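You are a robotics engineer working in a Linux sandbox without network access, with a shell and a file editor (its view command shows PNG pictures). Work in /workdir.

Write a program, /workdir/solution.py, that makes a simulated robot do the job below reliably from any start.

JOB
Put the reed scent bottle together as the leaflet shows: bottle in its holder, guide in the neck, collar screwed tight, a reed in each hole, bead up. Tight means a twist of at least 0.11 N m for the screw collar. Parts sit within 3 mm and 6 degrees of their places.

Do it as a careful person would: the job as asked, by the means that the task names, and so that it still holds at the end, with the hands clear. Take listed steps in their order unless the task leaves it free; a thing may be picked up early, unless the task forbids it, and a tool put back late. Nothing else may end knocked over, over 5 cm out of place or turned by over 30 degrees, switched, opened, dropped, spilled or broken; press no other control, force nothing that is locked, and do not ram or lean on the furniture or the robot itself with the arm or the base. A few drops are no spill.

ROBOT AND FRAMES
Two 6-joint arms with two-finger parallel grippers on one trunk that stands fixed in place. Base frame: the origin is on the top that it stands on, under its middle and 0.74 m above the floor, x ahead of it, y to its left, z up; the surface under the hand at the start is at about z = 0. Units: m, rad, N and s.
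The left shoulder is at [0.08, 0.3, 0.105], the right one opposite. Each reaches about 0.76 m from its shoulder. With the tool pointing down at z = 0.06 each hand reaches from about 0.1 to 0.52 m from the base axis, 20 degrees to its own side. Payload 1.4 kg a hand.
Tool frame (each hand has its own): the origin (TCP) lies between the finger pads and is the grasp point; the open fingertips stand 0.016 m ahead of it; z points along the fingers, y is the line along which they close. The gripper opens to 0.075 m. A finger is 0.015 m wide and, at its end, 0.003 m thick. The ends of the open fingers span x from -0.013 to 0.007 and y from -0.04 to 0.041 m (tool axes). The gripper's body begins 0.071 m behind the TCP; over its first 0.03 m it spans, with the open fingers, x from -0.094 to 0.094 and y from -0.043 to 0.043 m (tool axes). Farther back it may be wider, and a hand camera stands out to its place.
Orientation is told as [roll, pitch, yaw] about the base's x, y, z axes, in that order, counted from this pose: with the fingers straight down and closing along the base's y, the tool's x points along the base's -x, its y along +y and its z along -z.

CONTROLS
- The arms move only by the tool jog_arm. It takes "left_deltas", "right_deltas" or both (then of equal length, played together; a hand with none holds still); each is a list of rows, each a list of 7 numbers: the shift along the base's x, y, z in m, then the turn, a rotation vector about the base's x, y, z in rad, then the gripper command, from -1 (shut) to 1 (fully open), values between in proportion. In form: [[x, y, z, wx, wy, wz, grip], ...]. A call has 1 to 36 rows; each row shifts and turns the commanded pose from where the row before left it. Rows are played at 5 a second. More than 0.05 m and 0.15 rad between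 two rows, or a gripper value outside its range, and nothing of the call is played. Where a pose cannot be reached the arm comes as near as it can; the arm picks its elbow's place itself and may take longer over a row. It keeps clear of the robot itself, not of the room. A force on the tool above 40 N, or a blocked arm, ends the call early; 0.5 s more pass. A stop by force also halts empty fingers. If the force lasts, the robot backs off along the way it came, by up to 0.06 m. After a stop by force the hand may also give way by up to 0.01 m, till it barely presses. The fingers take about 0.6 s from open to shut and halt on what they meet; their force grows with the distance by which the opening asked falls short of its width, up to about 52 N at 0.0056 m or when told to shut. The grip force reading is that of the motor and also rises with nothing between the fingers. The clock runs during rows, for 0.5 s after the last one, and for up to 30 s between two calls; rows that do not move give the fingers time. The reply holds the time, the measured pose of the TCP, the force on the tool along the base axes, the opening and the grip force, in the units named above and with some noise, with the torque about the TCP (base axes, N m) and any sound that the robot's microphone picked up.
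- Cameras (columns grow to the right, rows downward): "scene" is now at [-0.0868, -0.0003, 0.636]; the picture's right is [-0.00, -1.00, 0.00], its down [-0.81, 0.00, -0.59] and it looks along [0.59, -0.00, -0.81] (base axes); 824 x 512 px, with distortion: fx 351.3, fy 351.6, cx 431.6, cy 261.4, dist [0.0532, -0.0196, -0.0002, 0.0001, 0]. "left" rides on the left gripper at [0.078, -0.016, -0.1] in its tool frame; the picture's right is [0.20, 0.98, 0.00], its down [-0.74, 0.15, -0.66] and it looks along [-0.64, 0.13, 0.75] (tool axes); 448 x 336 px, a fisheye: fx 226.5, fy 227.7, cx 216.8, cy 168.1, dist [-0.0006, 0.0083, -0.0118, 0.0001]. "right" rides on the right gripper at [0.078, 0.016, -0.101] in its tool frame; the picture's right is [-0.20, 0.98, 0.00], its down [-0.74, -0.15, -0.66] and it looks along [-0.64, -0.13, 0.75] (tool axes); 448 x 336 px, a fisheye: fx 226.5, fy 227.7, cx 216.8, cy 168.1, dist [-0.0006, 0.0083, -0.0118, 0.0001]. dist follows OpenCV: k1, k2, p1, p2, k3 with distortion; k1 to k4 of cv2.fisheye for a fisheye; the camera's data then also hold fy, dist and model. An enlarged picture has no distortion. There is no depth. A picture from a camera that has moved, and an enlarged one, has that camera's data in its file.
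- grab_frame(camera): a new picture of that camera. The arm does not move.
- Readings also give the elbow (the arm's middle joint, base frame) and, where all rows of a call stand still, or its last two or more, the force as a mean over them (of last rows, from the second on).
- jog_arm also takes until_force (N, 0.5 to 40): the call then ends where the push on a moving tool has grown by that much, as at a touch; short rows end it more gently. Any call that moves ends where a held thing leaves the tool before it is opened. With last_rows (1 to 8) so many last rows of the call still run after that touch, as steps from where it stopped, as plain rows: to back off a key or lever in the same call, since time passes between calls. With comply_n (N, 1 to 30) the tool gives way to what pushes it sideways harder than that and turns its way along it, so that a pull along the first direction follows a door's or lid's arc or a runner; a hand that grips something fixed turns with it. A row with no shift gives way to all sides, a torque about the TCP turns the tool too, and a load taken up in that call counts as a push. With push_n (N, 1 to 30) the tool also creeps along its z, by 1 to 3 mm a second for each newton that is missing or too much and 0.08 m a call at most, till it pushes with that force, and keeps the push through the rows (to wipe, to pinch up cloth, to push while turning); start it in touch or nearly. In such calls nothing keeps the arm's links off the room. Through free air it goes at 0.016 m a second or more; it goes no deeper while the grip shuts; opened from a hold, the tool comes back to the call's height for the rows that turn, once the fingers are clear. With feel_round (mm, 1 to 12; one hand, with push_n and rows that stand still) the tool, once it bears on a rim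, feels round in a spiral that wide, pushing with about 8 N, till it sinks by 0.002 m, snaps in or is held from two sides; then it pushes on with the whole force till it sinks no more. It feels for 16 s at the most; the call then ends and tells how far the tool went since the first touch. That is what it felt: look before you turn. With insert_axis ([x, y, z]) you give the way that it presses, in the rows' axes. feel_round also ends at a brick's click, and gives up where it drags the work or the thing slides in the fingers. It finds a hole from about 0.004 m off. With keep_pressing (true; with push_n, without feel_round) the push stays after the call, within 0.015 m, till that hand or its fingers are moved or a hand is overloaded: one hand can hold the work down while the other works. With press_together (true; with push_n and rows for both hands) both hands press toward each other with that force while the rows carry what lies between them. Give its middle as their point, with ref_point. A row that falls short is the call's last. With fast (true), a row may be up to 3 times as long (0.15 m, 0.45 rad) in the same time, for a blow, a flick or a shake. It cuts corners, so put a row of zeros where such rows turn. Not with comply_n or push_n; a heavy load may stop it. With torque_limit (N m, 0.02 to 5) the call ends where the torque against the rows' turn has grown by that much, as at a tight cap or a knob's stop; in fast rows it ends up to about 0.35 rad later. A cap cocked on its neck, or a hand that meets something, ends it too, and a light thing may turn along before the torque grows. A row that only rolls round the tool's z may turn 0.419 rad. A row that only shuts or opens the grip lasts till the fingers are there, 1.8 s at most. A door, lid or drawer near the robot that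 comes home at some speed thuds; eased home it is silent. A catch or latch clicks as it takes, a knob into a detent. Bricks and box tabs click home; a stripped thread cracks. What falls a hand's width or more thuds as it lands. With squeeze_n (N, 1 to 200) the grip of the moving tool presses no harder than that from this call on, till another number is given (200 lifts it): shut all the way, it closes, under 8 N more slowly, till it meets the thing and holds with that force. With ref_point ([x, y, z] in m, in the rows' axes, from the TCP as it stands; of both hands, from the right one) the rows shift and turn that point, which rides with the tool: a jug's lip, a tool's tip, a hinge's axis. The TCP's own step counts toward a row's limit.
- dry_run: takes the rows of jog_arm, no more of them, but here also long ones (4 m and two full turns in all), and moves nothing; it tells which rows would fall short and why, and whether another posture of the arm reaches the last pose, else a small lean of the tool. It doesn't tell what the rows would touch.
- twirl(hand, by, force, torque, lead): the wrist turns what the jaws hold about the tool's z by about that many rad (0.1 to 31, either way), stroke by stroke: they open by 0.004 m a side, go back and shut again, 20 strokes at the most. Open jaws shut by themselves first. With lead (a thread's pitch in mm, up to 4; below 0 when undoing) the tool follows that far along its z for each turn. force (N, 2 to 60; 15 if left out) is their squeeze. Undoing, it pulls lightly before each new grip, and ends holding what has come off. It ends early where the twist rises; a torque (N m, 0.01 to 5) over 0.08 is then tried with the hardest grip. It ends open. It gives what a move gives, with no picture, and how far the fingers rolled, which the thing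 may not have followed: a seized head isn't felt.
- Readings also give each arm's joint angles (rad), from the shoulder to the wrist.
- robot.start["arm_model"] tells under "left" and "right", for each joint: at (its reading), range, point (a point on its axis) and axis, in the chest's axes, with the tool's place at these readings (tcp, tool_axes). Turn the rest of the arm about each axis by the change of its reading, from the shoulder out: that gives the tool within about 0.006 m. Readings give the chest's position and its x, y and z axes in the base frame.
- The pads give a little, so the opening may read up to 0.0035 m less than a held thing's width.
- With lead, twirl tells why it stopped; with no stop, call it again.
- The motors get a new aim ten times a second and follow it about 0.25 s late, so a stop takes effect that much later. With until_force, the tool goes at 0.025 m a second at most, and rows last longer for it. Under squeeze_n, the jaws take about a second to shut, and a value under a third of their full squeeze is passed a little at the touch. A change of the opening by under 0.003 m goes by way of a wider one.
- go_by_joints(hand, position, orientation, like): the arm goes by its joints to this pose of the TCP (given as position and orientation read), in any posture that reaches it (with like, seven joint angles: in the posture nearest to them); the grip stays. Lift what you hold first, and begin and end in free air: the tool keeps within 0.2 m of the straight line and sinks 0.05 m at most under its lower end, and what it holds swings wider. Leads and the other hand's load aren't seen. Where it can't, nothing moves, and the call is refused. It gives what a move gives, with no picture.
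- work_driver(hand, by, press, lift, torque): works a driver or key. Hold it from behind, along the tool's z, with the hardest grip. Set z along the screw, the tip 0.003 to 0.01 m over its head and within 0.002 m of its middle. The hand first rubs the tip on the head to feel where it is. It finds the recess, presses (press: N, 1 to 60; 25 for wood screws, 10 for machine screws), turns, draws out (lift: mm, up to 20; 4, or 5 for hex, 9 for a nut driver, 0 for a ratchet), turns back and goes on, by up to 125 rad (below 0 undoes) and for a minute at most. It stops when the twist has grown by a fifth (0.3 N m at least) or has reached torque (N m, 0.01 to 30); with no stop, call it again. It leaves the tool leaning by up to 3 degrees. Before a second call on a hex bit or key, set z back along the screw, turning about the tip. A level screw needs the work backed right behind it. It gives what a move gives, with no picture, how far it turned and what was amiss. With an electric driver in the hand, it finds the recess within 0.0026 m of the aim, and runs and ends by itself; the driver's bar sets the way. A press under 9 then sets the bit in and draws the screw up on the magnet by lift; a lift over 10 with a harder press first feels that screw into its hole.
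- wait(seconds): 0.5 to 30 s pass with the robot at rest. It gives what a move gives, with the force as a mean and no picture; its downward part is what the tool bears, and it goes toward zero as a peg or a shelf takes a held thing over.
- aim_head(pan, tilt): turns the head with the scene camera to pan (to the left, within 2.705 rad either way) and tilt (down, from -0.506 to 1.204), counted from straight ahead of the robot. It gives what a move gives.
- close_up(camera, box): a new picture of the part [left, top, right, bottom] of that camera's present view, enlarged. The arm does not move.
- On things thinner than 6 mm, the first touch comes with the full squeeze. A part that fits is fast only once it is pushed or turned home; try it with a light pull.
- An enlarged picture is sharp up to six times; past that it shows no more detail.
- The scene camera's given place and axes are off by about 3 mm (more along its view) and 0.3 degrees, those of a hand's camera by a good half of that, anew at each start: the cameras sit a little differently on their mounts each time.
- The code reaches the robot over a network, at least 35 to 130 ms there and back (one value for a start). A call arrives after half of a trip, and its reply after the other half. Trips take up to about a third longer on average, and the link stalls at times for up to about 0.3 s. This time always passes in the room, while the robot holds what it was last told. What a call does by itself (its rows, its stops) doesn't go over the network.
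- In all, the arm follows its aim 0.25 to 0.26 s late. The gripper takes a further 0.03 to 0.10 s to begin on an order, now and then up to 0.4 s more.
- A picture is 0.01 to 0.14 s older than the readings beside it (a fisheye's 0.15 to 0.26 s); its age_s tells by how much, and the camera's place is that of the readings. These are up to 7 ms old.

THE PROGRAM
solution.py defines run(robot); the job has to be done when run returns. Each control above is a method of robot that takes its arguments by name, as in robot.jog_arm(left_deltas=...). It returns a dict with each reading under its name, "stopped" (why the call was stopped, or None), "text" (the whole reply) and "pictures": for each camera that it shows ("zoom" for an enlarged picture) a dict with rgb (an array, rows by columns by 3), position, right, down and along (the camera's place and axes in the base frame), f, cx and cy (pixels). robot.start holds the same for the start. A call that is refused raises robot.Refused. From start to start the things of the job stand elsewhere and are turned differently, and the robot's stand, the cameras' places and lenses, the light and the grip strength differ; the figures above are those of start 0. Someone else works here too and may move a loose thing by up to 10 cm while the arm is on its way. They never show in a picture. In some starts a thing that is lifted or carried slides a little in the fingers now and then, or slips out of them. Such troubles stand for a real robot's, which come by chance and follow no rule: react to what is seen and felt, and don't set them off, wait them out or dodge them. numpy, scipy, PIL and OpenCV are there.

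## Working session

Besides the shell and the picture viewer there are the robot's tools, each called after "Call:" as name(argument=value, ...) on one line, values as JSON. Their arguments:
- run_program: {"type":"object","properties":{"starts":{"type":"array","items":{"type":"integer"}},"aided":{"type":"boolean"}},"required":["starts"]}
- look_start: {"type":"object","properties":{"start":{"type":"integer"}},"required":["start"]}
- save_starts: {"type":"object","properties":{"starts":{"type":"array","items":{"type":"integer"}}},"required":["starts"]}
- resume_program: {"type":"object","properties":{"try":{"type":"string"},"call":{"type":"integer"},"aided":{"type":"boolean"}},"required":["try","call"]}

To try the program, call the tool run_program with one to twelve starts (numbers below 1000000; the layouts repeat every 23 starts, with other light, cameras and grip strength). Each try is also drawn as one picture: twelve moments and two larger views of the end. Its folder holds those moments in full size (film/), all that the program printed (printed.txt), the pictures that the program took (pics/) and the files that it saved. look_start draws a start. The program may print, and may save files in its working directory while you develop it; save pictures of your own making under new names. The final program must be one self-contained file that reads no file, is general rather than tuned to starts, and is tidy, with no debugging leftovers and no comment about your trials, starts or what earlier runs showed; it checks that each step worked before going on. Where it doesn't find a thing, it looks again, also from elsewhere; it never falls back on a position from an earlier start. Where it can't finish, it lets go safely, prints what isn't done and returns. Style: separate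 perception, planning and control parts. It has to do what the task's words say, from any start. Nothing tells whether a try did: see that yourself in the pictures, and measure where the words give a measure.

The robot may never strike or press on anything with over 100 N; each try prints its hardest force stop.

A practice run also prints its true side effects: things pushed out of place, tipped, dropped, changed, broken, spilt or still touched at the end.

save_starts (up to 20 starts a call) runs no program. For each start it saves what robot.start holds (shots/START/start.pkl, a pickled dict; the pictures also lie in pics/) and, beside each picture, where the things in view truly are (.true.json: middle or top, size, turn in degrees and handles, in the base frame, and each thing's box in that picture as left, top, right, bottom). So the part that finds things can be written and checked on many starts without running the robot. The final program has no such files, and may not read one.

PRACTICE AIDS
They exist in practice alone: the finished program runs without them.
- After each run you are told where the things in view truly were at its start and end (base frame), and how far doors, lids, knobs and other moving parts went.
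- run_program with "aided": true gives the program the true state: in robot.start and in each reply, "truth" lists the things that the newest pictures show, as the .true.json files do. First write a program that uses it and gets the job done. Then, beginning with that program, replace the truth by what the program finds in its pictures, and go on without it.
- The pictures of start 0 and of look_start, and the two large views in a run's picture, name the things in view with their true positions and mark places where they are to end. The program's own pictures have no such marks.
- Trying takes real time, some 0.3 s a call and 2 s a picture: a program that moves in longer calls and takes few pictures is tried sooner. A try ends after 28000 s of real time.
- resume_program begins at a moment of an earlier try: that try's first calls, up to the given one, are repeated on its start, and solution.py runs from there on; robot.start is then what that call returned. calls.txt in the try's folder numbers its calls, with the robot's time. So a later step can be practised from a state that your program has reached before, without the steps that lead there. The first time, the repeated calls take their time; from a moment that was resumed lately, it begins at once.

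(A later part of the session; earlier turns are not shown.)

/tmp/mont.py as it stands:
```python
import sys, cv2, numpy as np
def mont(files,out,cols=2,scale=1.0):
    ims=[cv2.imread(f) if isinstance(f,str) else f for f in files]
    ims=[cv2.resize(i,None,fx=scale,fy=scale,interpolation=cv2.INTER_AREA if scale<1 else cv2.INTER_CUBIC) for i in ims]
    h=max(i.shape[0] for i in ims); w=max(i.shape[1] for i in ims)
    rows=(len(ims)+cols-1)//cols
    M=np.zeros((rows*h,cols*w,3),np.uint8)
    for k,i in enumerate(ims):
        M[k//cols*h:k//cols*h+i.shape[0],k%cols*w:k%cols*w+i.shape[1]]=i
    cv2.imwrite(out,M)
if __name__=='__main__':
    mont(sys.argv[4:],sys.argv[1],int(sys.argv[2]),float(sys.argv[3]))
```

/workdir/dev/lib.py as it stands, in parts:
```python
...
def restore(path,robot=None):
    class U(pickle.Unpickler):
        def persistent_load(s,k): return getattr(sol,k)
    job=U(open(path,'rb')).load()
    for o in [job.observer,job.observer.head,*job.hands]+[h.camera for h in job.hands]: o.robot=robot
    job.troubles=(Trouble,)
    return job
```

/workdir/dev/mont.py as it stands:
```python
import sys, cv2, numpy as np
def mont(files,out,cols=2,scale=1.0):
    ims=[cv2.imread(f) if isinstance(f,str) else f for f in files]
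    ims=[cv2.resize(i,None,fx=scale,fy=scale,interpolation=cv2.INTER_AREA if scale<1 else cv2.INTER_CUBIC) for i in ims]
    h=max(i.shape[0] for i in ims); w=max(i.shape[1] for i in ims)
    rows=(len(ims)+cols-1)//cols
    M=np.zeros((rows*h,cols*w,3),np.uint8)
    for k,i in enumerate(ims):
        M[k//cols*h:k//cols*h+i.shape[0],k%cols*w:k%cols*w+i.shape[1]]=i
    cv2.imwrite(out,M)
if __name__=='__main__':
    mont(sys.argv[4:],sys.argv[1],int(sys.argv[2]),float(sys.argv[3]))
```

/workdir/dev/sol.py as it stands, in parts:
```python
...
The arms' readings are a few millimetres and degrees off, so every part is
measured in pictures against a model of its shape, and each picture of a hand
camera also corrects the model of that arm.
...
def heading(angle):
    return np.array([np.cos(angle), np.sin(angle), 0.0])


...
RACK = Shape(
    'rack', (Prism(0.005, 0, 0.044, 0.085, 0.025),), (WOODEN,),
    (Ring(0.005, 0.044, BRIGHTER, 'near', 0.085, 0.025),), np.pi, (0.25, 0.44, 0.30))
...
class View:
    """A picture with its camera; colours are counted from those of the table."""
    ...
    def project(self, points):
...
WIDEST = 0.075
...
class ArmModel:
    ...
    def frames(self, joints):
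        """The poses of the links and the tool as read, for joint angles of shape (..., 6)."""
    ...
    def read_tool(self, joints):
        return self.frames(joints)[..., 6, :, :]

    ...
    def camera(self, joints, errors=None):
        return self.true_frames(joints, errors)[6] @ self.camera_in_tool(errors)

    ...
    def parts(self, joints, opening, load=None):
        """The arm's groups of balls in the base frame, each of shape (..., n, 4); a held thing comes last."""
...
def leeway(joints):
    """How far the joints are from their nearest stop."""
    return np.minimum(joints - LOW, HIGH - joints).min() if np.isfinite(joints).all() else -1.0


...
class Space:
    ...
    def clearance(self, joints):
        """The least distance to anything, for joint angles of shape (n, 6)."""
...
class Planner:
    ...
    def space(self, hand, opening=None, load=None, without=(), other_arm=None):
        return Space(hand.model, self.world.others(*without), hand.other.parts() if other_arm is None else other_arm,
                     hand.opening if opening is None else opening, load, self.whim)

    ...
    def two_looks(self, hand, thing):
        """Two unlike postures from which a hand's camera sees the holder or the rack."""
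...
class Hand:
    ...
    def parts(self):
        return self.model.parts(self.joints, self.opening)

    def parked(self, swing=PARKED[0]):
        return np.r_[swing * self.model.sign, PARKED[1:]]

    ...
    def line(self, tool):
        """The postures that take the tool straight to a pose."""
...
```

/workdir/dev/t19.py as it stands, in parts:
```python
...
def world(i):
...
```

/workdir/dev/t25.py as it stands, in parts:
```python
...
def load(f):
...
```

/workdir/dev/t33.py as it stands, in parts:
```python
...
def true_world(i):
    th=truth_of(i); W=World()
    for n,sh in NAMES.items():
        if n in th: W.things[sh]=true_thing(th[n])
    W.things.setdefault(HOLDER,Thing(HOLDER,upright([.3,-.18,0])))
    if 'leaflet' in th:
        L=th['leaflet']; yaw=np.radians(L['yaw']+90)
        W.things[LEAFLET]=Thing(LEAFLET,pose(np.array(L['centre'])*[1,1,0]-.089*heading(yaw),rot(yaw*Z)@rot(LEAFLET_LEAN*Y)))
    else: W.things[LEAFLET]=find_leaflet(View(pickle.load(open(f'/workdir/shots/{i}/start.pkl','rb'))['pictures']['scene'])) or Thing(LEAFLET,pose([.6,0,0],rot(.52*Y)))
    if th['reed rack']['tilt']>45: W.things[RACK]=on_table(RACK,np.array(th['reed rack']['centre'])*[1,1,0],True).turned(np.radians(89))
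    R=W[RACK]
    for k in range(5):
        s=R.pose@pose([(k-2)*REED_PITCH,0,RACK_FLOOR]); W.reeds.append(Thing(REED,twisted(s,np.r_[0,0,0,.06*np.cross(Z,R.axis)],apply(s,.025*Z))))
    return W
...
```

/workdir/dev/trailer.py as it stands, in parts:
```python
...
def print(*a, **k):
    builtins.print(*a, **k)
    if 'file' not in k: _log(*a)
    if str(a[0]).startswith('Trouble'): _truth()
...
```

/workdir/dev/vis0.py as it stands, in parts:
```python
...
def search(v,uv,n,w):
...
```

```bash
cd /workdir/runs/023_start48; grep -n "CHECKPOINT" log.txt; sed -n '/CHECKPOINT tight/,$p' log.txt | cut -c1-220 | head -70; echo; awk '$1>=176 && $1<=192' moves.txt | cut -c1-260
```

```text
167:[157 335s] CHECKPOINT tight
201:[189 408s] CHECKPOINT rec1
227:[208 461s] CHECKPOINT rec2
253:[225 510s] CHECKPOINT rec3
[157 335s] CHECKPOINT tight
[157 335s] take_reed
[157 335s] park left
[157 335s] reed right 0.9 -0.25405296202182326 [ 338.4 -372.3    7.8]
[157 335s] calibrate right
[157 335s] calibrate right 
[160 351s]   fit 092_rack_register q 0.85 n 76 [-2.8  3.2 -4.4  4.3 18.8  7.9] sd [0.3 0.2 0.3 2.7 2.7 3.1]
[162 356s]   fit 093_rack_register q 0.95 n 83 [-2.6 -0.5 -0.  -6.2  3.7 -6.9] sd [0.3 0.1 0.3 3.7 2.4 3.6]
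[165 362s]   stem 094_stem_look_at_reed q 1.00 n 38 [ 0.4  1.   0.   0.2 -0.1  0. ] sd [ 2.8  1.2  1.  10.1 18.7 20. ] tip [0.4 1.  0. ]
[165 362s]   bead q 0.95 [ -0.1  -0.   -0.6  -4.7 -10.2  -1.1]
[167 366s]   line_up 0 calls [-0.5 -1.4  0.7  7.8  0.2 -3.5] -> [-0.5 -1.4  0.7  7.8  0.2 -3.5]
[168 369s]   grip width 9.6 force 23.1
[169 372s] bring_reed right
[169 372s]   approach cost -0.03
[169 372s]   hole 2 yaw 0.68 flaws 0.42 [41.6 17.2 17.2]
[174 388s]   fit 095_holder_register q 0.71 n 154 [-21.1  26.4  -1.2  55.4 109.1  18.2] sd [0.3 0.5 0.3 2.1 1.5 5.6]
[176 388s]   guide q 0.95 [-0.6  0.4 -0.  -0.1 -0.1  2.1]
[176 388s]   guide q 0.90 [-0.4 -0.   0.4 -0.1  0.   3.4]
[176 388s]   stem 096_stem_measure_reed q 1.00 n 91 [ -2.1   0.6   2.5 -20.8   2.8   0. ] sd [0.2 0.2 0.5 2.2 2.  1. ] tip [-2.6 -2.6  2.6]
[180 395s]   guide q 0.88 [ 0.1 -0.1  0.  -0.1 -0.1 -0.7]
[180 395s]   guide q 0.95 [-0.6 -0.   0.3 -0.1 -0.1 -2.1]
[180 395s]   stem 097_stem_measure_reed q 1.00 n 59 [-0.6 -1.5 -0.   4.8  0.1  0. ] sd [0.2 0.2 0.2 2.7 3.3 1. ] tip [-0.6 -0.7  0. ]
[182 399s]   line_up 2 calls [ -0.3  -1.7   0.   36.6 -58.1  -4.4] -> [ -0.2   0.5   0.   10.4  -5.2 -18.1]
[184 399s]   guide q 0.90 [-0.1  0.1  0.  -0.1 -0.1  0.2]
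[184 399s]   guide q 0.93 [-0.5 -0.2  0.3 -0.  -0.1  3.5]
[184 399s]   stem 098_stem_measure_reed q 1.00 n 71 [-0.  -0.  -0.   1.7 -1.3  0. ] sd [0.2 0.2 0.2 2.3 2.3 1. ] tip [0.2 0.2 0. ]
[184 399s]   line_up 0 calls [ -0.5   0.3   0.    8.7  -3.9 -18.1] -> [ -0.5   0.3   0.    8.7  -3.9 -18.1]
[189 408s]   fit 099_guide_guide_in q 0.78 n 132 [-0.2 -0.2  0.  -0.  -0.1  0.4] sd [0.1 0.1 0.1 1.  1.  5.7]
[189 408s]   fit 100_guide_fit_any_yaw q 0.56 n 95 [-0.2 -0.2  0.  -0.  -0.1 35.9] sd [0.1 0.1 0.1 1.  1.  8.7]
[189 408s]   fit 101_guide_fit_any_yaw q 0.78 n 132 [-0.2 -0.2  0.  -0.  -0.1  0.4] sd [0.1 0.1 0.1 1.  1.  5.7]
[189 408s]   guide q 0.88 [-0.6 -0.3  0.1  0.1 -0.1 -0.6]
[189 408s]   stem 102_stem_measure_reed q 0.08 n 7 [-0.9 -3.1  0.  -3.4  3.8 -0. ] sd [0.5 0.4 0.2 9.  6.  1. ] tip [-1.5 -3.6  0.1]
[189 408s] Trouble: the held reed is not to be seen.
[189 408s]    truth bottle [0.2, -0.18, 0.056] -92.0 0; guide [0.2, -0.18, 0.102] 153.0 0; reed [0.328, -0.302, 0.089] -88.0 1; reed [0.333, -0.334, 0.088] -65.0 3; reed [0.215, -0.166, 0.187] -36.0 22; reed [0.331, -0.4
[189 408s] CHECKPOINT rec1
[189 408s] recover
[190 414s] park right
[192 425s] park left
[195 434s]   fit 103_holder_holder_is_near q 1.00 n 104 [-0.1  0.  -0.1 -3.5 -3.6  0.2] sd [0.2 0.1 0.4 2.3 2.1 1.3]
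[197 434s]   fit 104_rack_fit_any_yaw q 0.19 n 18 [-5.   2.4 -0.1  0.3 -0.2 52.1] sd [0.2 0.2 0.3 1.8 1.9 2. ]
[197 434s]   fit 105_rack_fit_any_yaw q 0.79 n 76 [-0.   0.7 -0.1 -0.8 -1.3  0.7] sd [0.2 0.2 0.3 1.8 1.6 1.7]
[197 434s] find rack  [ 338.7 -372.5   21.9] q 0.79
[198 434s]   fit 106_rack_fit_any_yaw q 0.16 n 15 [-0.8  0.2 -0.   0.1  0.1 34.8] sd [0.2 0.2 0.3 1.8 1.7 1.8]
[198 434s]   fit 107_rack_fit_any_yaw q 0.19 n 13 [ -0.2  -2.3  -0.1   0.4  -0.  -20.4] sd [0.2 0.2 0.3 1.9 1.9 2.2]
[198 434s] find rack lies [ 331.6 -363.1   30.1] q 0.16
[199 434s]   fit 108_rack_fit_any_yaw q 0.19 n 18 [ 0.9 -4.   0.  -0.2  0.2  5. ] sd [0.2 0.2 0.3 2.  1.9 2.3]
[199 434s]   fit 109_rack_fit_any_yaw q 0.12 n 8 [ -0.6   1.4  -0.    0.1  -0.2 -28.3] sd [0.2 0.2 0.3 1.9 1.9 2.7]
[199 434s] find rack lies [ 333.  -333.4   30.2] q 0.19
[201 434s] reeds 4 4
[201 434s] bring_reed right
[201 434s]   approach cost -0.03
[201 434s]   hole 2 yaw 0.68 flaws 0.43 [41.6 17.2 17.2]
[206 461s]   fit 110_holder_register q 0.80 n 202 [-8.2 10.1 -0.3 15.7 46.2 14.2] sd [0.3 0.5 0.3 2.1 2.5 5.6]
[208 461s]   guide q 0.95 [-0.4 -0.2  0.  -0.1 -0.1  2.5]
[208 461s]   fit 111_guide_guide_in q 0.79 n 123 [ -0.3   0.   -0.1   0.1  -0.1 -12.1] sd [ 0.3  0.5  0.3  1.   1.  10.3]
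[208 461s]   fit 112_guide_fit_any_yaw q 0.78 n 119 [ -0.3   0.   -0.1   0.1  -0.1 120.3] sd [ 0.3  0.5  0.3  1.   1.  11.1]
[208 461s]   fit 113_guide_fit_any_yaw q 0.79 n 123 [ -0.3   0.   -0.1   0.1  -0.1 -12.1] sd [ 0.3  0.5  0.3  1.   1.  10.3]
[208 461s]   stem 114_stem_measure_reed q 0.12 n 11 [ -2.8  -2.6   0.   32.3 115.7  -0. ] sd [ 0.3  0.4  3.  10.3  5.   1. ] tip [-20.5   2.4   1.1]
[208 461s] Trouble: the held reed is not to be seen.
[208 461s]    truth bottle [0.2, -0.18, 0.056] -92.0 0; guide [0.199, -0.18, 0.102] 153.0 0; reed [0.328, -0.302, 0.089] -88.0 1; reed [0.333, -0.334, 0.088] -65.0 3; reed [0.223, -0.174, 0.214] -35.0 18; reed [0.331, -0
[208 461s] CHECKPOINT rec2
[208 461s] recover
[209 466s] park right
[211 476s] park left
[213 484s]   fit 115_holder_holder_is_near q 1.00 n 104 [-0.1  0.1 -0.1 -3.4 -3.7 -0.1] sd [0.2 0.1 0.4 2.3 2.1 1.4]
[215 484s]   fit 116_rack_fit_any_yaw q 0.16 n 15 [-2.5  0.2  0.  -0.  -0.3 26.4] sd [0.2 0.2 0.3 1.8 1.9 2.3]
[215 484s]   fit 117_rack_fit_any_yaw q 0.78 n 75 [-0.1  0.6 -0.1 -0.8 -1.2  0.1] sd [0.2 0.2 0.3 1.8 1.6 1.7]
[215 484s] find rack  [ 338.7 -372.5   21.9] q 0.78
[216 484s]   fit 118_rack_fit_any_yaw q 0.16 n 15 [-0.6  0.  -0.   0.2  0.  36.2] sd [0.2 0.2 0.3 1.8 1.8 1.8]
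[216 484s]   fit 119_rack_fit_any_yaw q 0.18 n 12 [ -0.   -2.4  -0.    0.3   0.3 -16.8] sd [0.2 0.2 0.3 1.9 1.9 1.9]

177 right 0 2 want [-15.5 -13.2  11.4 -19.4  21.1  -1.8] miss [ 7.9  7.5  0.6 -2.9 -6.6  1.6] bias [ 15.2   1.6  -8.8   2.4 -11.5  -9.1] fr [ 9.9 12.4 16.1 20.1 18.8 17. ] F [-0.9, 1.2, -0.5]
178 right 0 10 want [ 147.7 -164.9   58.2  107.  -114.9  -86.9] miss [  4.6   3.2   4.1   1.2 -10.1  -3.2] bias [ 16.1   2.3  -7.9   2.7 -15.6  -9.7] fr [10.6 11.9 16.7 20.3 19.5 17.5] F [1.4, -0.9, -1.5]
181 right 0 2 want [  0.  -65.9  61.5 -32.6   0.    7.2] miss [-2.3  4.5  4.  -7.5 -5.5 -8.8] bias [ 16.1   3.2  -7.1   0.2 -15.6 -13. ] fr [10.6 11.2 17.3 21.1 19.5 16.8] F [0.3, -2.0, 0.8]
182 right 0 2 want [ 0.  19.7 -7.1  0.   0.   2.6] miss [-5.8  2.8 -0.6  0.3  9.6  5.8] bias [ 16.1   3.7  -7.3   0.2 -15.6 -11.5] fr [10.6 11.6 17.4 21.1 19.5 17.5] F [-0.1, -0.7, -1.8]
185 right 1 9 want [  0. 104.   0.   0.   0.   0.] miss [-3.7 10.   6.8 28.6 26.1  8.2] bias [ 16.1   3.7  -7.3   0.2 -15.6 -11.5] fr [10.6 11.6 17.4 21.1 19.5 17.5] F [-3.1, 1.2, 0.9]
186 right 1 8 want [ 0.  93.5  0.   0.   0.   0. ] miss [-7.3  1.1 11.8 54.6  3.2 -0.6] bias [ 16.1   3.7  -7.3   0.2 -15.6 -11.5] fr [10.6 11.6 17.4 21.1 19.5 17.5] F [-1.4, 1.7, 3.7]
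187 right 1 7 want [ 0.  74.6  0.   0.   0.   0. ] miss [ 8.9 12.3  5.6 34.7 -2.6 -3.8] bias [ 16.1   3.7  -7.3   0.2 -15.6 -11.5] fr [10.6 11.6 17.4 21.1 19.5 17.5] F [-0.2, 0.5, 2.8]
190 right 1 8 want [  -2.4   86.  -222.5  136.8    1.7    1.6] miss [-1.7 -6.5  5.1 -2.1 -4.3 -2.4] bias [ 16.1   3.7  -7.3   0.2 -15.6 -11.5] fr [10.6 11.6 17.4 21.1 19.5 17.5] F [0.4, 0.1, -0.1]
191 right 0 29 want [-1492.2   180.7  -272.6    74.8    40.7    13. ] miss [-2.3 -8.4  7.9 -2.1  0.3 -9.7] bias [ 15.6   0.7  -4.5  -0.2 -15.5 -14.3] fr [10.8 10.9 16.6 21.4 19.6 16.8] F [-0.4, -1.4, 0.5]
192 left 1 13 want [   0.1  129.9 -383.2  253.4   -0.1   -0.2] miss [ -4.4   0.5  28.3 -12.4  -0.2  13.9] bias [ 1.4  2.8 -0.8  3.  -0.5 -9.4] fr [ 5.2 17.8 16.6 21.2 21.4 12.8] F [0.6, -1.1, 3.0]
```

```bash
cd /workdir/runs/023_start58; sed -n '/CHECKPOINT tight/,$p' log.txt | cut -c1-260 | head -70; cat printed.txt; ls film
```

```text
[193 392s] CHECKPOINT tight
[193 392s] take_reed
[193 392s] park left
[193 392s] reed right 0.9 -0.26590204221106306 [ 276.4 -358.9    7.6]
[193 392s] calibrate right
[193 392s] calibrate right 
[196 402s]   fit 083_rack_register q 0.89 n 81 [-2.4 -5.8 -1.1 -7.9  6.9  4.9] sd [0.3 0.1 0.2 2.4 2.4 2.9]
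[198 408s] Trouble: the right camera does not face what it should show.
[198 408s]    truth bottle [0.3, -0.18, 0.056] 88.0 0; guide [0.3, -0.18, 0.102] 101.0 0; reed [0.273, -0.363, 0.089] -121.0 1; reed [0.256, -0.392, 0.089] -121.0 1; reed [0.238, -0.421, 0.089] -121.0 1; reed [0.221, -0.45, 0.089] -121.0 1; reed [0.203, -0.479
[198 408s] CHECKPOINT rec1
[198 408s] recover
[198 408s] park left
[199 409s] park right
[201 413s]   fit 084_holder_holder_is_near q 1.00 n 103 [-0.  -0.  -0.4  0.8 -2.1  0.2] sd [0.2 0.1 0.4 2.2 2.2 1.4]
[203 413s]   fit 085_rack_fit_any_yaw q 0.98 n 54 [   0.2    0.7   -0.1    0.1    0.3 -133.1] sd [0.2 0.2 0.3 1.9 1.8 3.1]
[203 413s]   fit 086_rack_fit_any_yaw q 0.98 n 54 [ 0.2  0.7 -0.1  0.1  0.3 -2.4] sd [0.2 0.2 0.3 1.9 1.8 3.1]
[203 413s] find rack  [ 240.8 -417.    21.9] q 0.98
[205 413s] reeds 3 3
[205 413s] park left 
[205 413s] park right 
[209 421s] reeds 2 3
[209 421s] park left 
[209 421s] park right 
[213 426s] reeds 2 3
[213 426s] park left 
[214 432s] park right 
[218 437s] reeds 0 3
[218 437s] park left 
[219 444s] park right 
[222 452s] reeds 0 3
[222 452s] park left 
[222 452s] park right 
[226 456s] reeds 4 4
[228 459s] park left
[229 462s] park right
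[230 465s] take_reed
[230 465s] park left
[230 465s] reed right 0.9 -0.26597606009233726 [ 276.3 -358.9    7.6]
[230 465s] calibrate right
[230 465s] calibrate right 
[233 474s]   fit 087_rack_register q 0.89 n 82 [-0.4 -1.4 -0.6 -0.6  4.6  6.1] sd [0.3 0.1 0.2 2.1 2.3 2.9]
[235 481s] Trouble: the right camera does not face what it should show.
[235 481s]    truth bottle [0.3, -0.18, 0.056] 88.0 0; guide [0.3, -0.18, 0.102] 101.0 0; reed [0.273, -0.363, 0.089] -121.0 1; reed [0.256, -0.392, 0.089] -121.0 1; reed [0.238, -0.421, 0.089] -121.0 1; reed [0.221, -0.45, 0.089] -121.0 1; reed [0.203, -0.479
[235 481s] CHECKPOINT rec2
[235 481s] recover
[235 481s] park left
[236 482s] park right
[238 486s]   fit 088_holder_holder_is_near q 1.00 n 103 [ 0.  -0.  -0.4  0.9 -1.7 -0.4] sd [0.2 0.1 0.4 2.2 2.2 1.4]
[240 486s]   fit 089_rack_fit_any_yaw q 0.98 n 57 [   0.1    0.6   -0.1    0.2    0.4 -133. ] sd [0.2 0.2 0.3 1.9 1.8 2.9]
[240 486s]   fit 090_rack_fit_any_yaw q 0.98 n 57 [ 0.1  0.6 -0.1  0.2  0.4 -2.3] sd [0.2 0.2 0.3 1.9 1.8 2.9]
[240 486s] find rack  [ 240.8 -417.1   21.9] q 0.98
[242 486s] reeds 4 4
[242 486s] park left 
[242 486s] park right 
[246 493s] reeds 2 4
[246 493s] park left 
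[246 493s] park right 
[250 498s] reeds 2 4
[250 498s] park left 
[251 504s] park right 
[255 510s] reeds 1 5
[256 510s] park left
[257 515s] park right
[258 519s] take_reed
[258 519s] park left
[258 519s] reed right 0.75 -0.5161924510068442 [ 276.4 -359.     7.6]
[258 519s] calibrate right
[258 519s] calibrate right 
[261 531s]   fit 091_rack_register q 0.87 n 77 [-0.  -1.2  0.6 -3.4  0.3  8. ] sd [0.3 0.1 0.2 2.  2.2 3. ]
[263 541s] Trouble: the right camera does not face what it should show.
Trouble: the right camera does not face what it should show.
Trouble: the right camera does not face what it should show.
Trouble: the right camera does not face what it should show.
Trouble: there is no clear way for the arm.
Trouble: there is no clear way for the arm.
Giving up: 5 tries in a row went wrong.
Not done: 5 of the reeds are not in the guide.
00_0s.png
01_35s.png
02_75s.png
03_133s.png
04_202s.png
05_327s.png
06_383s.png
07_416s.png
08_452s.png
09_486s.png
10_510s.png
11_570s.png
```

```bash
cd /workdir/dev; cat > t35.py <<'E'
from lib import *
job=restore('/workdir/runs/023_start58/state_rec1.pkl')
h=job.hands[1]; R=job.world[RACK]
print(h.joints, R.position, R.yaw, leeway(h.joints))
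h.camera.lens.pose=h.model.camera(h.joints)
print(h.camera.lens.pose); print(h.camera.lens.project(R.hull).min(0),h.camera.lens.project(R.hull).max(0))
for j in job.planner.two_looks(h,R): print(j)
E
python3 t35.py; awk '$1>=193 && $1<=200' ../runs/023_start58/moves.txt | cut -c1-260; grep -n "" ../runs/023_start58/calls.txt | sed -n 192,200p | cut -c1-200
```

```text
[-0.36 -1.04  1.9   1.17 -0.24 -0.07] [ 0.24 -0.42 -0.  ] 1.0268293476585708 0.3624382745445911
[[ 0.62 -0.23  0.75  0.08]
 [ 0.77  0.05 -0.63 -0.29]
 [ 0.11  0.97  0.21  0.26]
 [ 0.    0.    0.    1.  ]]
[ 114.62 -102.29] [276.23 -32.21]
[-1.52 -0.37  2.14  1.27  0.59  1.49]
[ 0.29 -0.6   2.27  1.32 -0.6  -1.42]
193 right 0 8 want [-608.8    7.1  -22.4    3.7   11.3   15.5] miss [  8.5 -18.   13.6  -0.2 -11.2 -15.2] bias [-4.  -6.1 -4.   2.4  0.4  4.9] fr [ 8.6 20.  18.7 22.3 18.3  7.6] F [1.8, -1.4, 3.1]
195 right 0 18 want [-710.3  -94.5  814.7  -28.5  582.8 1470.5] miss [-5.7 19.7 -7.6  8.   5.2 13.8] bias [-5.4  3.7 -6.5  5.3  1.5 11.2] fr [ 9.3 19.3 18.  21.6 19.   8.4] F [1.9, -0.5, -0.8]
198 right 0 34 want [ 1801.7  -198.4   108.9    56.9 -1186.5 -2897.6] miss [  649.9   440.8   372.4   147.3  -361.2 -1357.9] bias [ 4.6 13.7  3.5 15.3 -8.5  1.2] fr [10.1 20.  18.7 22.3 19.8  9.1] F [0.3, -0.1, -2.6]
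199 right 1 8 want [  -8.   126.3 -214.    87.4    7.6    3. ] miss [ -36.1  122.9 -204.1   91.6   40.9   36.2] bias [ 4.6 13.7  3.5 15.3 -8.5  1.2] fr [10.1 20.  18.7 22.3 19.8  9.1] F [0.9, 0.5, -3.1]
200 right 0 10 want [-469.1  732.7 -535.7  130.6  271.6  102. ] miss [   3.4  110.5 -239.6  175.6  -11.6   52.7] bias [  5.2  23.7  -6.5  25.3 -13.5  11.2] fr [ 9.6 20.8 19.5 23.1 19.   9.9] F [-0.5, 0.2, -0.7]
192:192 388.6 s jog_arm
193:193 391.6 s jog_arm
194:194 395.6 s jog_arm
195:195 401.8 s jog_arm
196:196 402.1 s close_up
197:197 407.1 s jog_arm
198:198 408.5 s jog_arm
199:199 409.3 s jog_arm
200:200 412.8 s jog_arm
```

View /workdir/runs/023_start58/film/07_416s.png

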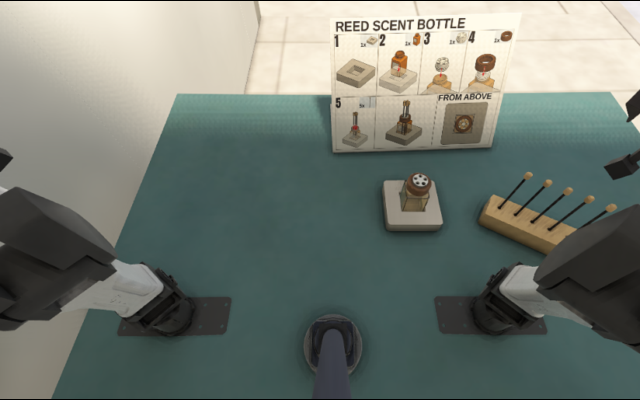

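```bash
cd /workdir/dev; cat > t35.py <<'E'
from lib import *
job=restore('/workdir/runs/023_start58/state_rec1.pkl')
h=job.hands[1]; R=job.world[RACK]
a,b=job.planner.two_looks(h,R)
h.joints=a
way=[a,*job.planner.way(h,b)]
for p,q in zip(way,way[1:]):
  for j in np.linspace(p,q,6):
    F=h.model.frames(j); w=F[5,:3,3]-h.model.base
    print(j,'wrist r %.3f z %.3f'%(w@heading(j[0]),w[2]),'tcp',F[6,:3,3],'clear %.3f'%job.planner.space(h).clearance(j[None])[0])
E
python3 t35.py; grep -l "" ../runs/02[1-3]*/moves.txt | while read f; do python3 - "$f" <<'E'
import sys,re,numpy as np
for l in open(sys.argv[1]):
    m=re.search(r'miss \[([^\]]*)\]',l); v=np.array(m.group(1).replace('-',' -').split(),float)
    if np.abs(v).max()>60: print(sys.argv[1][8:20],l[:170].strip())
E
done | head -50
```

```text
[-1.52 -0.37  2.14  1.27  0.59  1.49] wrist r 0.184 z 0.181 tcp [ 0.13 -0.49  0.12] clear 0.059
[-1.34 -0.51  2.1   1.25  0.47  1.2 ] wrist r 0.160 z 0.215 tcp [ 0.14 -0.48  0.16] clear 0.047
[-1.16 -0.64  2.05  1.22  0.35  0.91] wrist r 0.130 z 0.245 tcp [ 0.16 -0.46  0.19] clear 0.042
[-0.98 -0.78  2.01  1.2   0.23  0.62] wrist r 0.093 z 0.271 tcp [ 0.17 -0.44  0.23] clear 0.042
[-0.8  -0.92  1.96  1.18  0.11  0.33] wrist r 0.051 z 0.290 tcp [ 0.17 -0.41  0.26] clear 0.049
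[-0.62 -1.05  1.92  1.15 -0.01  0.04] wrist r 0.004 z 0.303 tcp [ 0.17 -0.38  0.3 ] clear 0.059
[-0.62 -1.05  1.92  1.15 -0.01  0.04] wrist r 0.004 z 0.303 tcp [ 0.17 -0.38  0.3 ] clear 0.059
[-0.44 -0.96  1.99  1.19 -0.13 -0.26] wrist r 0.041 z 0.285 tcp [ 0.19 -0.37  0.26] clear 0.057
[-0.26 -0.87  2.06  1.22 -0.24 -0.55] wrist r 0.072 z 0.263 tcp [ 0.21 -0.36  0.22] clear 0.049
[-0.08 -0.78  2.13  1.25 -0.36 -0.84] wrist r 0.098 z 0.237 tcp [ 0.22 -0.34  0.18] clear 0.034
[ 0.11 -0.69  2.2   1.28 -0.48 -1.13] wrist r 0.119 z 0.209 tcp [ 0.22 -0.33  0.15] clear 0.037
[ 0.29 -0.6   2.27  1.32 -0.6  -1.42] wrist r 0.133 z 0.181 tcp [ 0.22 -0.31  0.12] clear 0.038
021_start10/ 1 left 0 26 want [ 810.4 -732.3   17.6  -76.6   18.   -15.4] miss [ 49.7  -1.6  10.  -12.3  91.2  48.9] bias [0. 0. 0. 0. 0. 0.] fr [ 6. 17. 16. 22. 21. 12.] F [5.3, -10.
021_start10/ 156 left 0 3 want [ 52.6  -1.7  10.9 -12.7 103.5  51.1] miss [ 39.7   7.6   5.3 -20.   86.7  37.8] bias [ 10.    2.9   1.2 -10.   10.   10. ] fr [ 6.8 16.2 16.8 22.8 21.8
021_start10/ 177 left 0 26 want [ 1567.8 -1017.8   602.6   178.8   884.7   915.3] miss [ 33.4   3.8   0.1 -36.8  97.9  27.3] bias [ 16.8   3.8   0.2 -10.   17.7  19. ] fr [ 8.2 15.8 1
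021_start10/ 207 left 0 26 want [ 1554.5 -1014.8   615.2   183.7   895.6   925.8] miss [ 39.    6.4  -2.2 -20.8  92.5  25. ] bias [ 19.5   6.1   2.1 -17.5  22.7  21.1] fr [ 9.8 15.4 1
021_start10/ 244 left 0 26 want [ 1546.6 -1006.7   606.1   216.3   896.1   929.8] miss [ 38.1   8.1  -8.5 -26.5  89.5  17.3] bias [ 19.5  12.7  -1.6 -17.5  25.2  20.2] fr [10.8 15.4 1
021_start4/m 1 left 0 26 want [ 812.  -734.5   15.3  -74.1   15.   -21. ] miss [ 37.3  -5.    9.6 -15.2  86.   47.4] bias [0. 0. 0. 0. 0. 0.] fr [ 6. 17. 16. 22. 21. 12.] F [7.1, -7.9
022_start4/m 1 left 0 26 want [ 812.  -734.5   15.3  -74.1   15.   -21. ] miss [ 39.4  -5.    7.9 -15.4  82.   49.5] bias [0. 0. 0. 0. 0. 0.] fr [ 6. 17. 16. 22. 21. 12.] F [6.5, -7.6
022_start4/m 316 left 0 25 want [ 1635.1 -1081.6   899.8   -99.    900.5   939. ] miss [27.3 14.4 -6.1 -7.9 75.3 32.8] bias [10.   6.6  1.4 -2.4 10.9  9.4] fr [ 6.8 16.2 14.5 22.5 21.
023_start57/ 1 left 0 26 want [ 808.9 -732.8  -22.9  -30.6   18.9  -16.9] miss [34.7  0.8  0.3 -5.4 60.2 44. ] bias [0. 0. 0. 0. 0. 0.] fr [ 6. 17. 16. 22. 21. 12.] F [5.0, -6.3, 2.0]
023_start58/ 198 right 0 34 want [ 1801.7  -198.4   108.9    56.9 -1186.5 -2897.6] miss [  649.9   440.8   372.4   147.3  -361.2 -1357.9] bias [ 4.6 13.7  3.5 15.3 -8.5  1.2] fr [10.1
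023_start58/ 199 right 1 8 want [  -8.   126.3 -214.    87.4    7.6    3. ] miss [ -36.1  122.9 -204.1   91.6   40.9   36.2] bias [ 4.6 13.7  3.5 15.3 -8.5  1.2] fr [10.1 20.  18.7 22
023_start58/ 200 right 0 10 want [-469.1  732.7 -535.7  130.6  271.6  102. ] miss [   3.4  110.5 -239.6  175.6  -11.6   52.7] bias [  5.2  23.7  -6.5  25.3 -13.5  11.2] fr [ 9.6 20.8
023_start58/ 206 right 0 4 want [   3.4  110.5 -239.6  175.6  -11.6   52.7] miss [  -3.7  101.1 -229.6  159.8   -5.6   36.6] bias [  4.4  33.7 -16.5  35.3 -14.8  21.2] fr [ 8.9 21.5 2
023_start58/ 210 right 0 4 want [  -3.7  101.1 -229.6  159.8   -5.6   36.6] miss [   5.6   88.7 -217.5  152.6   -8.4   22.2] bias [  6.1  43.7 -26.5  45.3 -17.9  31.2] fr [ 8.2 22.3 2
023_start58/ 215 right 0 15 want [-1194.4    88.7  -217.5   152.6    -8.4    22.2] miss [  17.6   83.8 -210.5  133.1   -2.6    2.4] bias [ 14.7  50.  -36.5  50.  -18.7  31.5] fr [ 7.4
023_start58/ 220 right 0 22 want [1817.6   83.8 -210.5  133.1   -2.6    2.4] miss [   3.2   67.5 -191.2  135.1    8.6    5.4] bias [ 15.3  50.  -46.5  50.  -15.2  32.6] fr [ 7.9 23.8
023_start58/ 223 right 0 4 want [   3.2   67.5 -191.2  135.1    8.6    5.4] miss [   3.    66.9 -185.3  139.7  -20.3    0.7] bias [ 15.9  50.  -50.   50.  -25.2  33.1] fr [ 8.3 24.5 2
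023_start58/ 230 right 0 8 want [-597.    66.9 -185.3  139.7  -20.3    0.7] miss [  -7.    69.  -182.6  132.    -0.4    3.4] bias [ 12.5  50.  -50.   50.  -25.3  33.1] fr [ 9.1 25.3 2
023_start58/ 232 right 0 18 want [-727.5    0.1  612.   101.9  588.4 1494. ] miss [ 45.7 -64.6 -32.5   4.3 -66.2 -62. ] bias [ 22.5  40.  -50.   50.  -35.3  23.1] fr [ 8.3 26.  23.2 2
023_start58/ 235 right 0 35 want [ 1852.1  -291.8    89.9    50.3 -1256.1 -2972.1] miss [ 1619.6   478.6   282.7   130.3 -1258.5 -1790.6] bias [ 32.5  50.  -40.   50.  -45.3  13.1] fr
023_start58/ 236 right 1 8 want [  11.4  119.7 -202.6   75.6   -8.1  -12. ] miss [ 233.3   91.5 -149.6   -1.8 -192.9  -93.1] bias [ 32.5  50.  -40.   50.  -45.3  13.1] fr [ 9.1 26.8 2
023_start58/ 237 right 0 11 want [ 755.6  746.4 -581.3   37.  -842.1 -452.2] miss [ -70.9   94.3 -248.2  185.8   39.8   56.3] bias [ 22.5  50.  -50.   50.  -35.3  23.1] fr [ 8.3 27.5
023_start58/ 243 right 0 4 want [ -70.9   94.3 -248.2  185.8   39.8   56.3] miss [ -45.1  101.4 -229.5  171.4   19.9   28.9] bias [ 12.5  50.  -50.   50.  -25.4  33.1] fr [ 9.1 28.3 2
023_start58/ 247 right 0 4 want [ -45.1  101.4 -229.5  171.4   19.9   28.9] miss [ -27.2   96.1 -232.4  169.8    2.9   11. ] bias [  2.5  50.  -50.   50.  -24.8  37.7] fr [ 9.8 29.  2
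023_start58/ 252 right 0 15 want [-1227.2    96.1  -232.4   169.8     2.9    11. ] miss [  27.7  125.8 -237.1  148.4  -28.1  -22.1] bias [ 12.5  50.  -50.   50.  -34.8  27.7] fr [ 9.1
023_start58/ 258 right 0 15 want [1227.7  125.8 -237.1  148.4  -28.1  -22.1] miss [ -39.1   99.  -222.9  161.1   24.1   25.7] bias [  2.5  50.  -50.   50.  -24.8  37.7] fr [ 8.3 30.5
023_start58/ 260 right 0 23 want [-757.    34.2  568.4  129.9  611.4 1514. ] miss [ 57.3 -83.4 -59.5  -9.5 -82.2 -93.4] bias [ 12.5  40.  -50.   47.5 -34.8  27.7] fr [ 7.6 29.8 25.5 2
023_start58/ 263 right 0 40 want [ 1858.8  -314.     65.3    35.2 -1270.6 -2997.8] miss [-1095.    104.2   166.2 -1458.5   327.9  1031.1] bias [  2.5  50.  -40.   37.5 -24.8  37.7] fr
023_start58/ 265 right 0 29 want [-2178.6   400.6  -750.3 -1472.5   929.1  2447.3] miss [-2798.5   299.2  -740.2 -1469.5   615.5  2961.4] bias [ -7.5  50.  -50.   27.5 -14.8  47.7] fr
```

```bash
cd /workdir/dev; cat > t35.py <<'E'
from lib import *
job=restore('/workdir/runs/023_start48/state_rec1.pkl')
h=job.hands[1]
for d in (0,.1,.2,.27):
    j=h.joints-d*h.SHOULDER
    F=h.model.frames(j); w=F[5,:3,3]-h.model.base
    print(j,'wrist r %.3f z %.3f'%(w@heading(j[0]),w[2]),'tcp',F[6,:3,3],'clear %.3f'%job.planner.space(h).clearance(j[None])[0])
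h=job.hands[0]; P=h.model.parts(h.parked(),WIDEST); b=np.vstack(P); print('park tcp',h.model.read_tool(h.parked())[:3,3],'max y',(b[:,1]+b[:,3]).max(), 'max x',(b[:,0]+b[:,3]).max())
E
python3 t35.py; cd ../runs; for d in 023*; do echo $d $(grep -m1 " left " $d/moves.txt | sed 's/.*miss//; s/bias.*F//') $(grep -m1 " right " $d/moves.txt | sed 's/.*miss//; s/bias.*F//'); done; grep " left " 023_start57/moves.txt | sed 's/bias.*F//' | cut -c1-150; python3 ../dev/mont.py /tmp/m.png 2 1 023_start57/film/00*.png 023_start57/film/01*.png 021_start4/film/01*.png 021_start10/film/01*.png
```

```text
[ 0.69 -0.57  1.85  1.09 -0.05 -0.02] wrist r 0.146 z 0.298 tcp [ 0.24 -0.16  0.25] clear 0.033
[ 0.69 -0.67  1.85  1.09 -0.05 -0.02] wrist r 0.116 z 0.309 tcp [ 0.23 -0.17  0.27] clear 0.049
[ 0.69 -0.77  1.85  1.09 -0.05 -0.02] wrist r 0.084 z 0.317 tcp [ 0.22 -0.18  0.29] clear 0.066
[ 0.69 -0.84  1.85  1.09 -0.05 -0.02] wrist r 0.062 z 0.320 tcp [ 0.21 -0.19  0.3 ] clear 0.081
park tcp [0.24 0.49 0.33] max y 0.5373024546465734 max x 0.28662070440561915
023_start46 [ 1.8 -3.9 0.8 0.5 -22.8 0.2] [-0.5, -0.8, 1.0] [ -0.2 -8.9 3.6 -1.3 -5.6 -12.6] [1.4, 0.2, 2.2]
023_start48 [ 4.8 -9.4 5.1 -5.4 -21.6 -7.6] [0.7, 0.2, -0.1] [ 5.6 -4.6 2.6 -11.6 8.6 13.8] [0.7, -0.2, 2.5]
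023_start51 [ 3. -3.6 -2.1 -3.9 -13.4 -1.4] [1.0, -0.7, -0.8] [ 0.1 -9.2 -6.5 4.1 1.2 -0.8] [-0.2, 0.6, -2.2]
023_start52 [ 3.2 -18.6 7. -4.8 -4.4 14.9] [2.2, 0.8, 2.0] [-0.9 -7.7 -1.5 -7.4 -1.6 -3.7] [-0.3, 1.1, -1.5]
023_start53 [ 1.4 -11.6 7.4 -0.4 -15.7 3.3] [1.9, 0.0, 2.6] [ 3.7 -4.7 -3. 0.1 -5.1 5.9] [-0.3, 0.1, -1.6]
023_start57 [34.7 0.8 0.3 -5.4 60.2 44. ] [5.0, -6.3, 2.0] [ 8.8 -1.3 -5.6 -2.7 -10.1 0.9] [0.3, 0.6, -1.5]
023_start58 [ 6. -7.5 7.9 2. -24.4 -1.4] [0.8, 1.0, 3.1] [ 1.3 -7.8 0.2 -3.9 -15.1 1.9] [0.0, -1.1, 0.9]
023_start59 [ 2.2 -9.5 3.1 -6.1 -6. 4.1] [1.3, 0.6, 0.6] [ -2.1 -11.1 4.9 -5.4 -4.3 -6.3] [1.2, -0.8, 1.1]
023_start61 [ -0.3 -4.2 -0.2 -0.1 -14.5 4.5] [0.1, -0.6, -0.7] [-0.3 -8. -1.3 -2.2 -4.7 7.3] [0.1, -0.7, 1.8]
023_start63 [ 4.3 -6.6 -0.6 -1.3 -4.4 7.6] [1.1, 0.9, 1.8] [-7.2 -0.6 -6.1 -3.1 26.8 5.8] [1.1, 1.1, -1.1]
023_start64 [ 2.7 -2. -5.5 -6.2 -20. -4. ] [1.3, 1.2, 1.8] [ -4.6 -11.2 13.2 -8.6 16.5 2.5] [0.7, -0.7, 0.9]
023_start67 [ -6.8 -4.9 11.2 -10.8 -10.8 6.2] [0.6, 0.9, 1.8] [-6.1 -9.7 3. -1. 30.9 2.9] [0.7, -0.5, 1.7]
1 left 0 26 want [ 808.9 -732.8  -22.9  -30.6   18.9  -16.9] miss [34.7  0.8  0.3 -5.4 60.2 44. ]  [5.0, -6.3, 2.0]
207 left 0 23 want [-1577.    731.2  -361.7  -269.   -388.2  -451.6] miss [ 2.9  8.4 -6.4  0.5 -2.2 -2.1]  [-0.3, 0.4, 1.1]
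335 left 1 14 want [   0.1  148.9 -420.1  271.3   -0.    -0.1] miss [ -2.1   7.6 -15.9   7.2   1.8   0.5]  [1.9, -1.4, 2.5]
336 left 0 23 want [1613.2 -864.1  762.8   -6.4  455.8  495.1] miss [30.8 10.2  2.3  1.4 44.  15.4]  [2.5, -9.2, -1.7]
```

View /tmp/m.png

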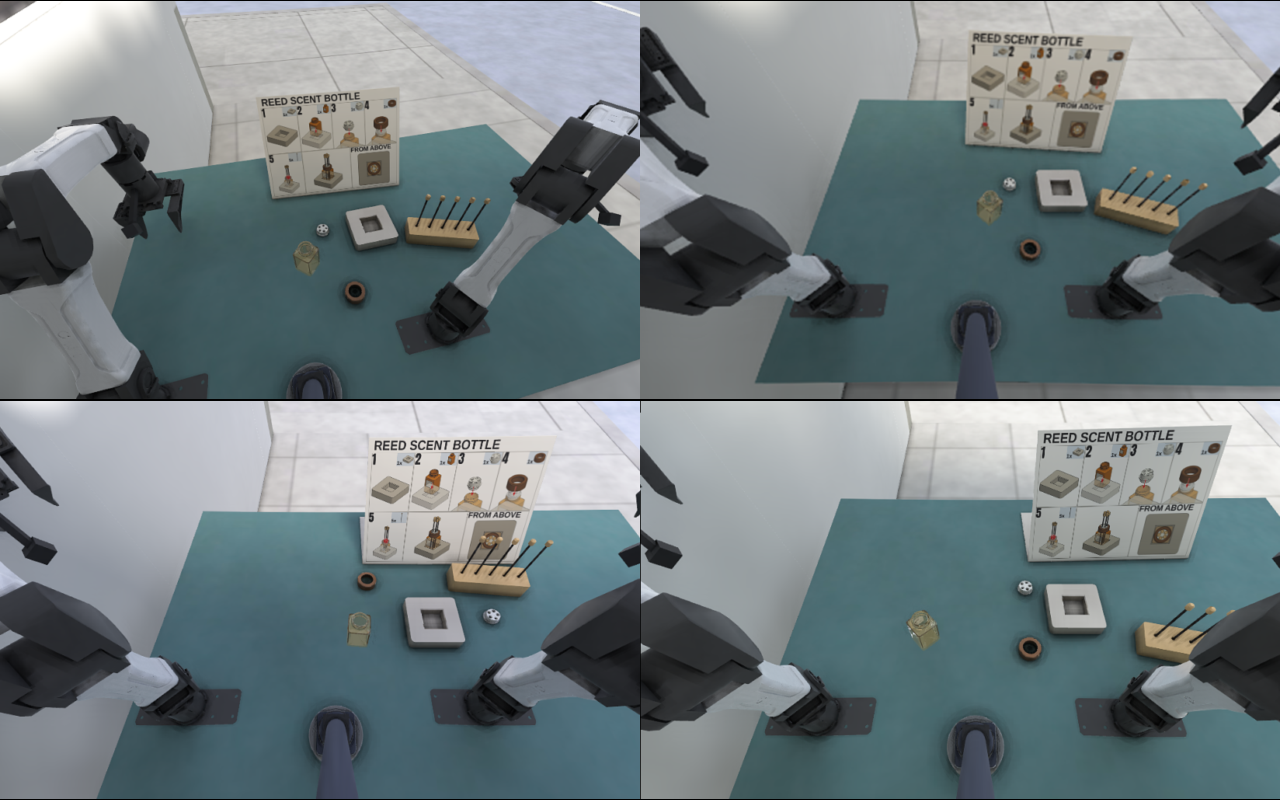

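```bash
cd /workdir/dev; cat > t36.py <<'E'
from lib import *
ims=[]
for i in range(23):
    v=View(pickle.load(open(f'/workdir/shots/{i}/start.pkl','rb'))['pictures']['scene'])
    g=np.dstack([*np.meshgrid(np.arange(0.8,-0.2,-.004),np.arange(0.9,-0.9,-.004),indexing='ij')]); g=np.dstack([g,np.zeros(g.shape[:2])])
    p=np.float32(v.project(g)); im=cv2.remap(np.ascontiguousarray(v.rgb[...,::-1]),p[...,0],p[...,1],cv2.INTER_LINEAR)
    for y in (.5,.6,-.5,-.6): cv2.line(im,(int((.9-y)/.004),0),(int((.9-y)/.004),250),(0,0,255),1)
    cv2.putText(im,str(i),(5,20),0,.7,(0,255,255),2); ims.append(im)
mont(ims,'/tmp/m.png',4,.85)
E
python3 t36.py
```

```text
(no output)
```

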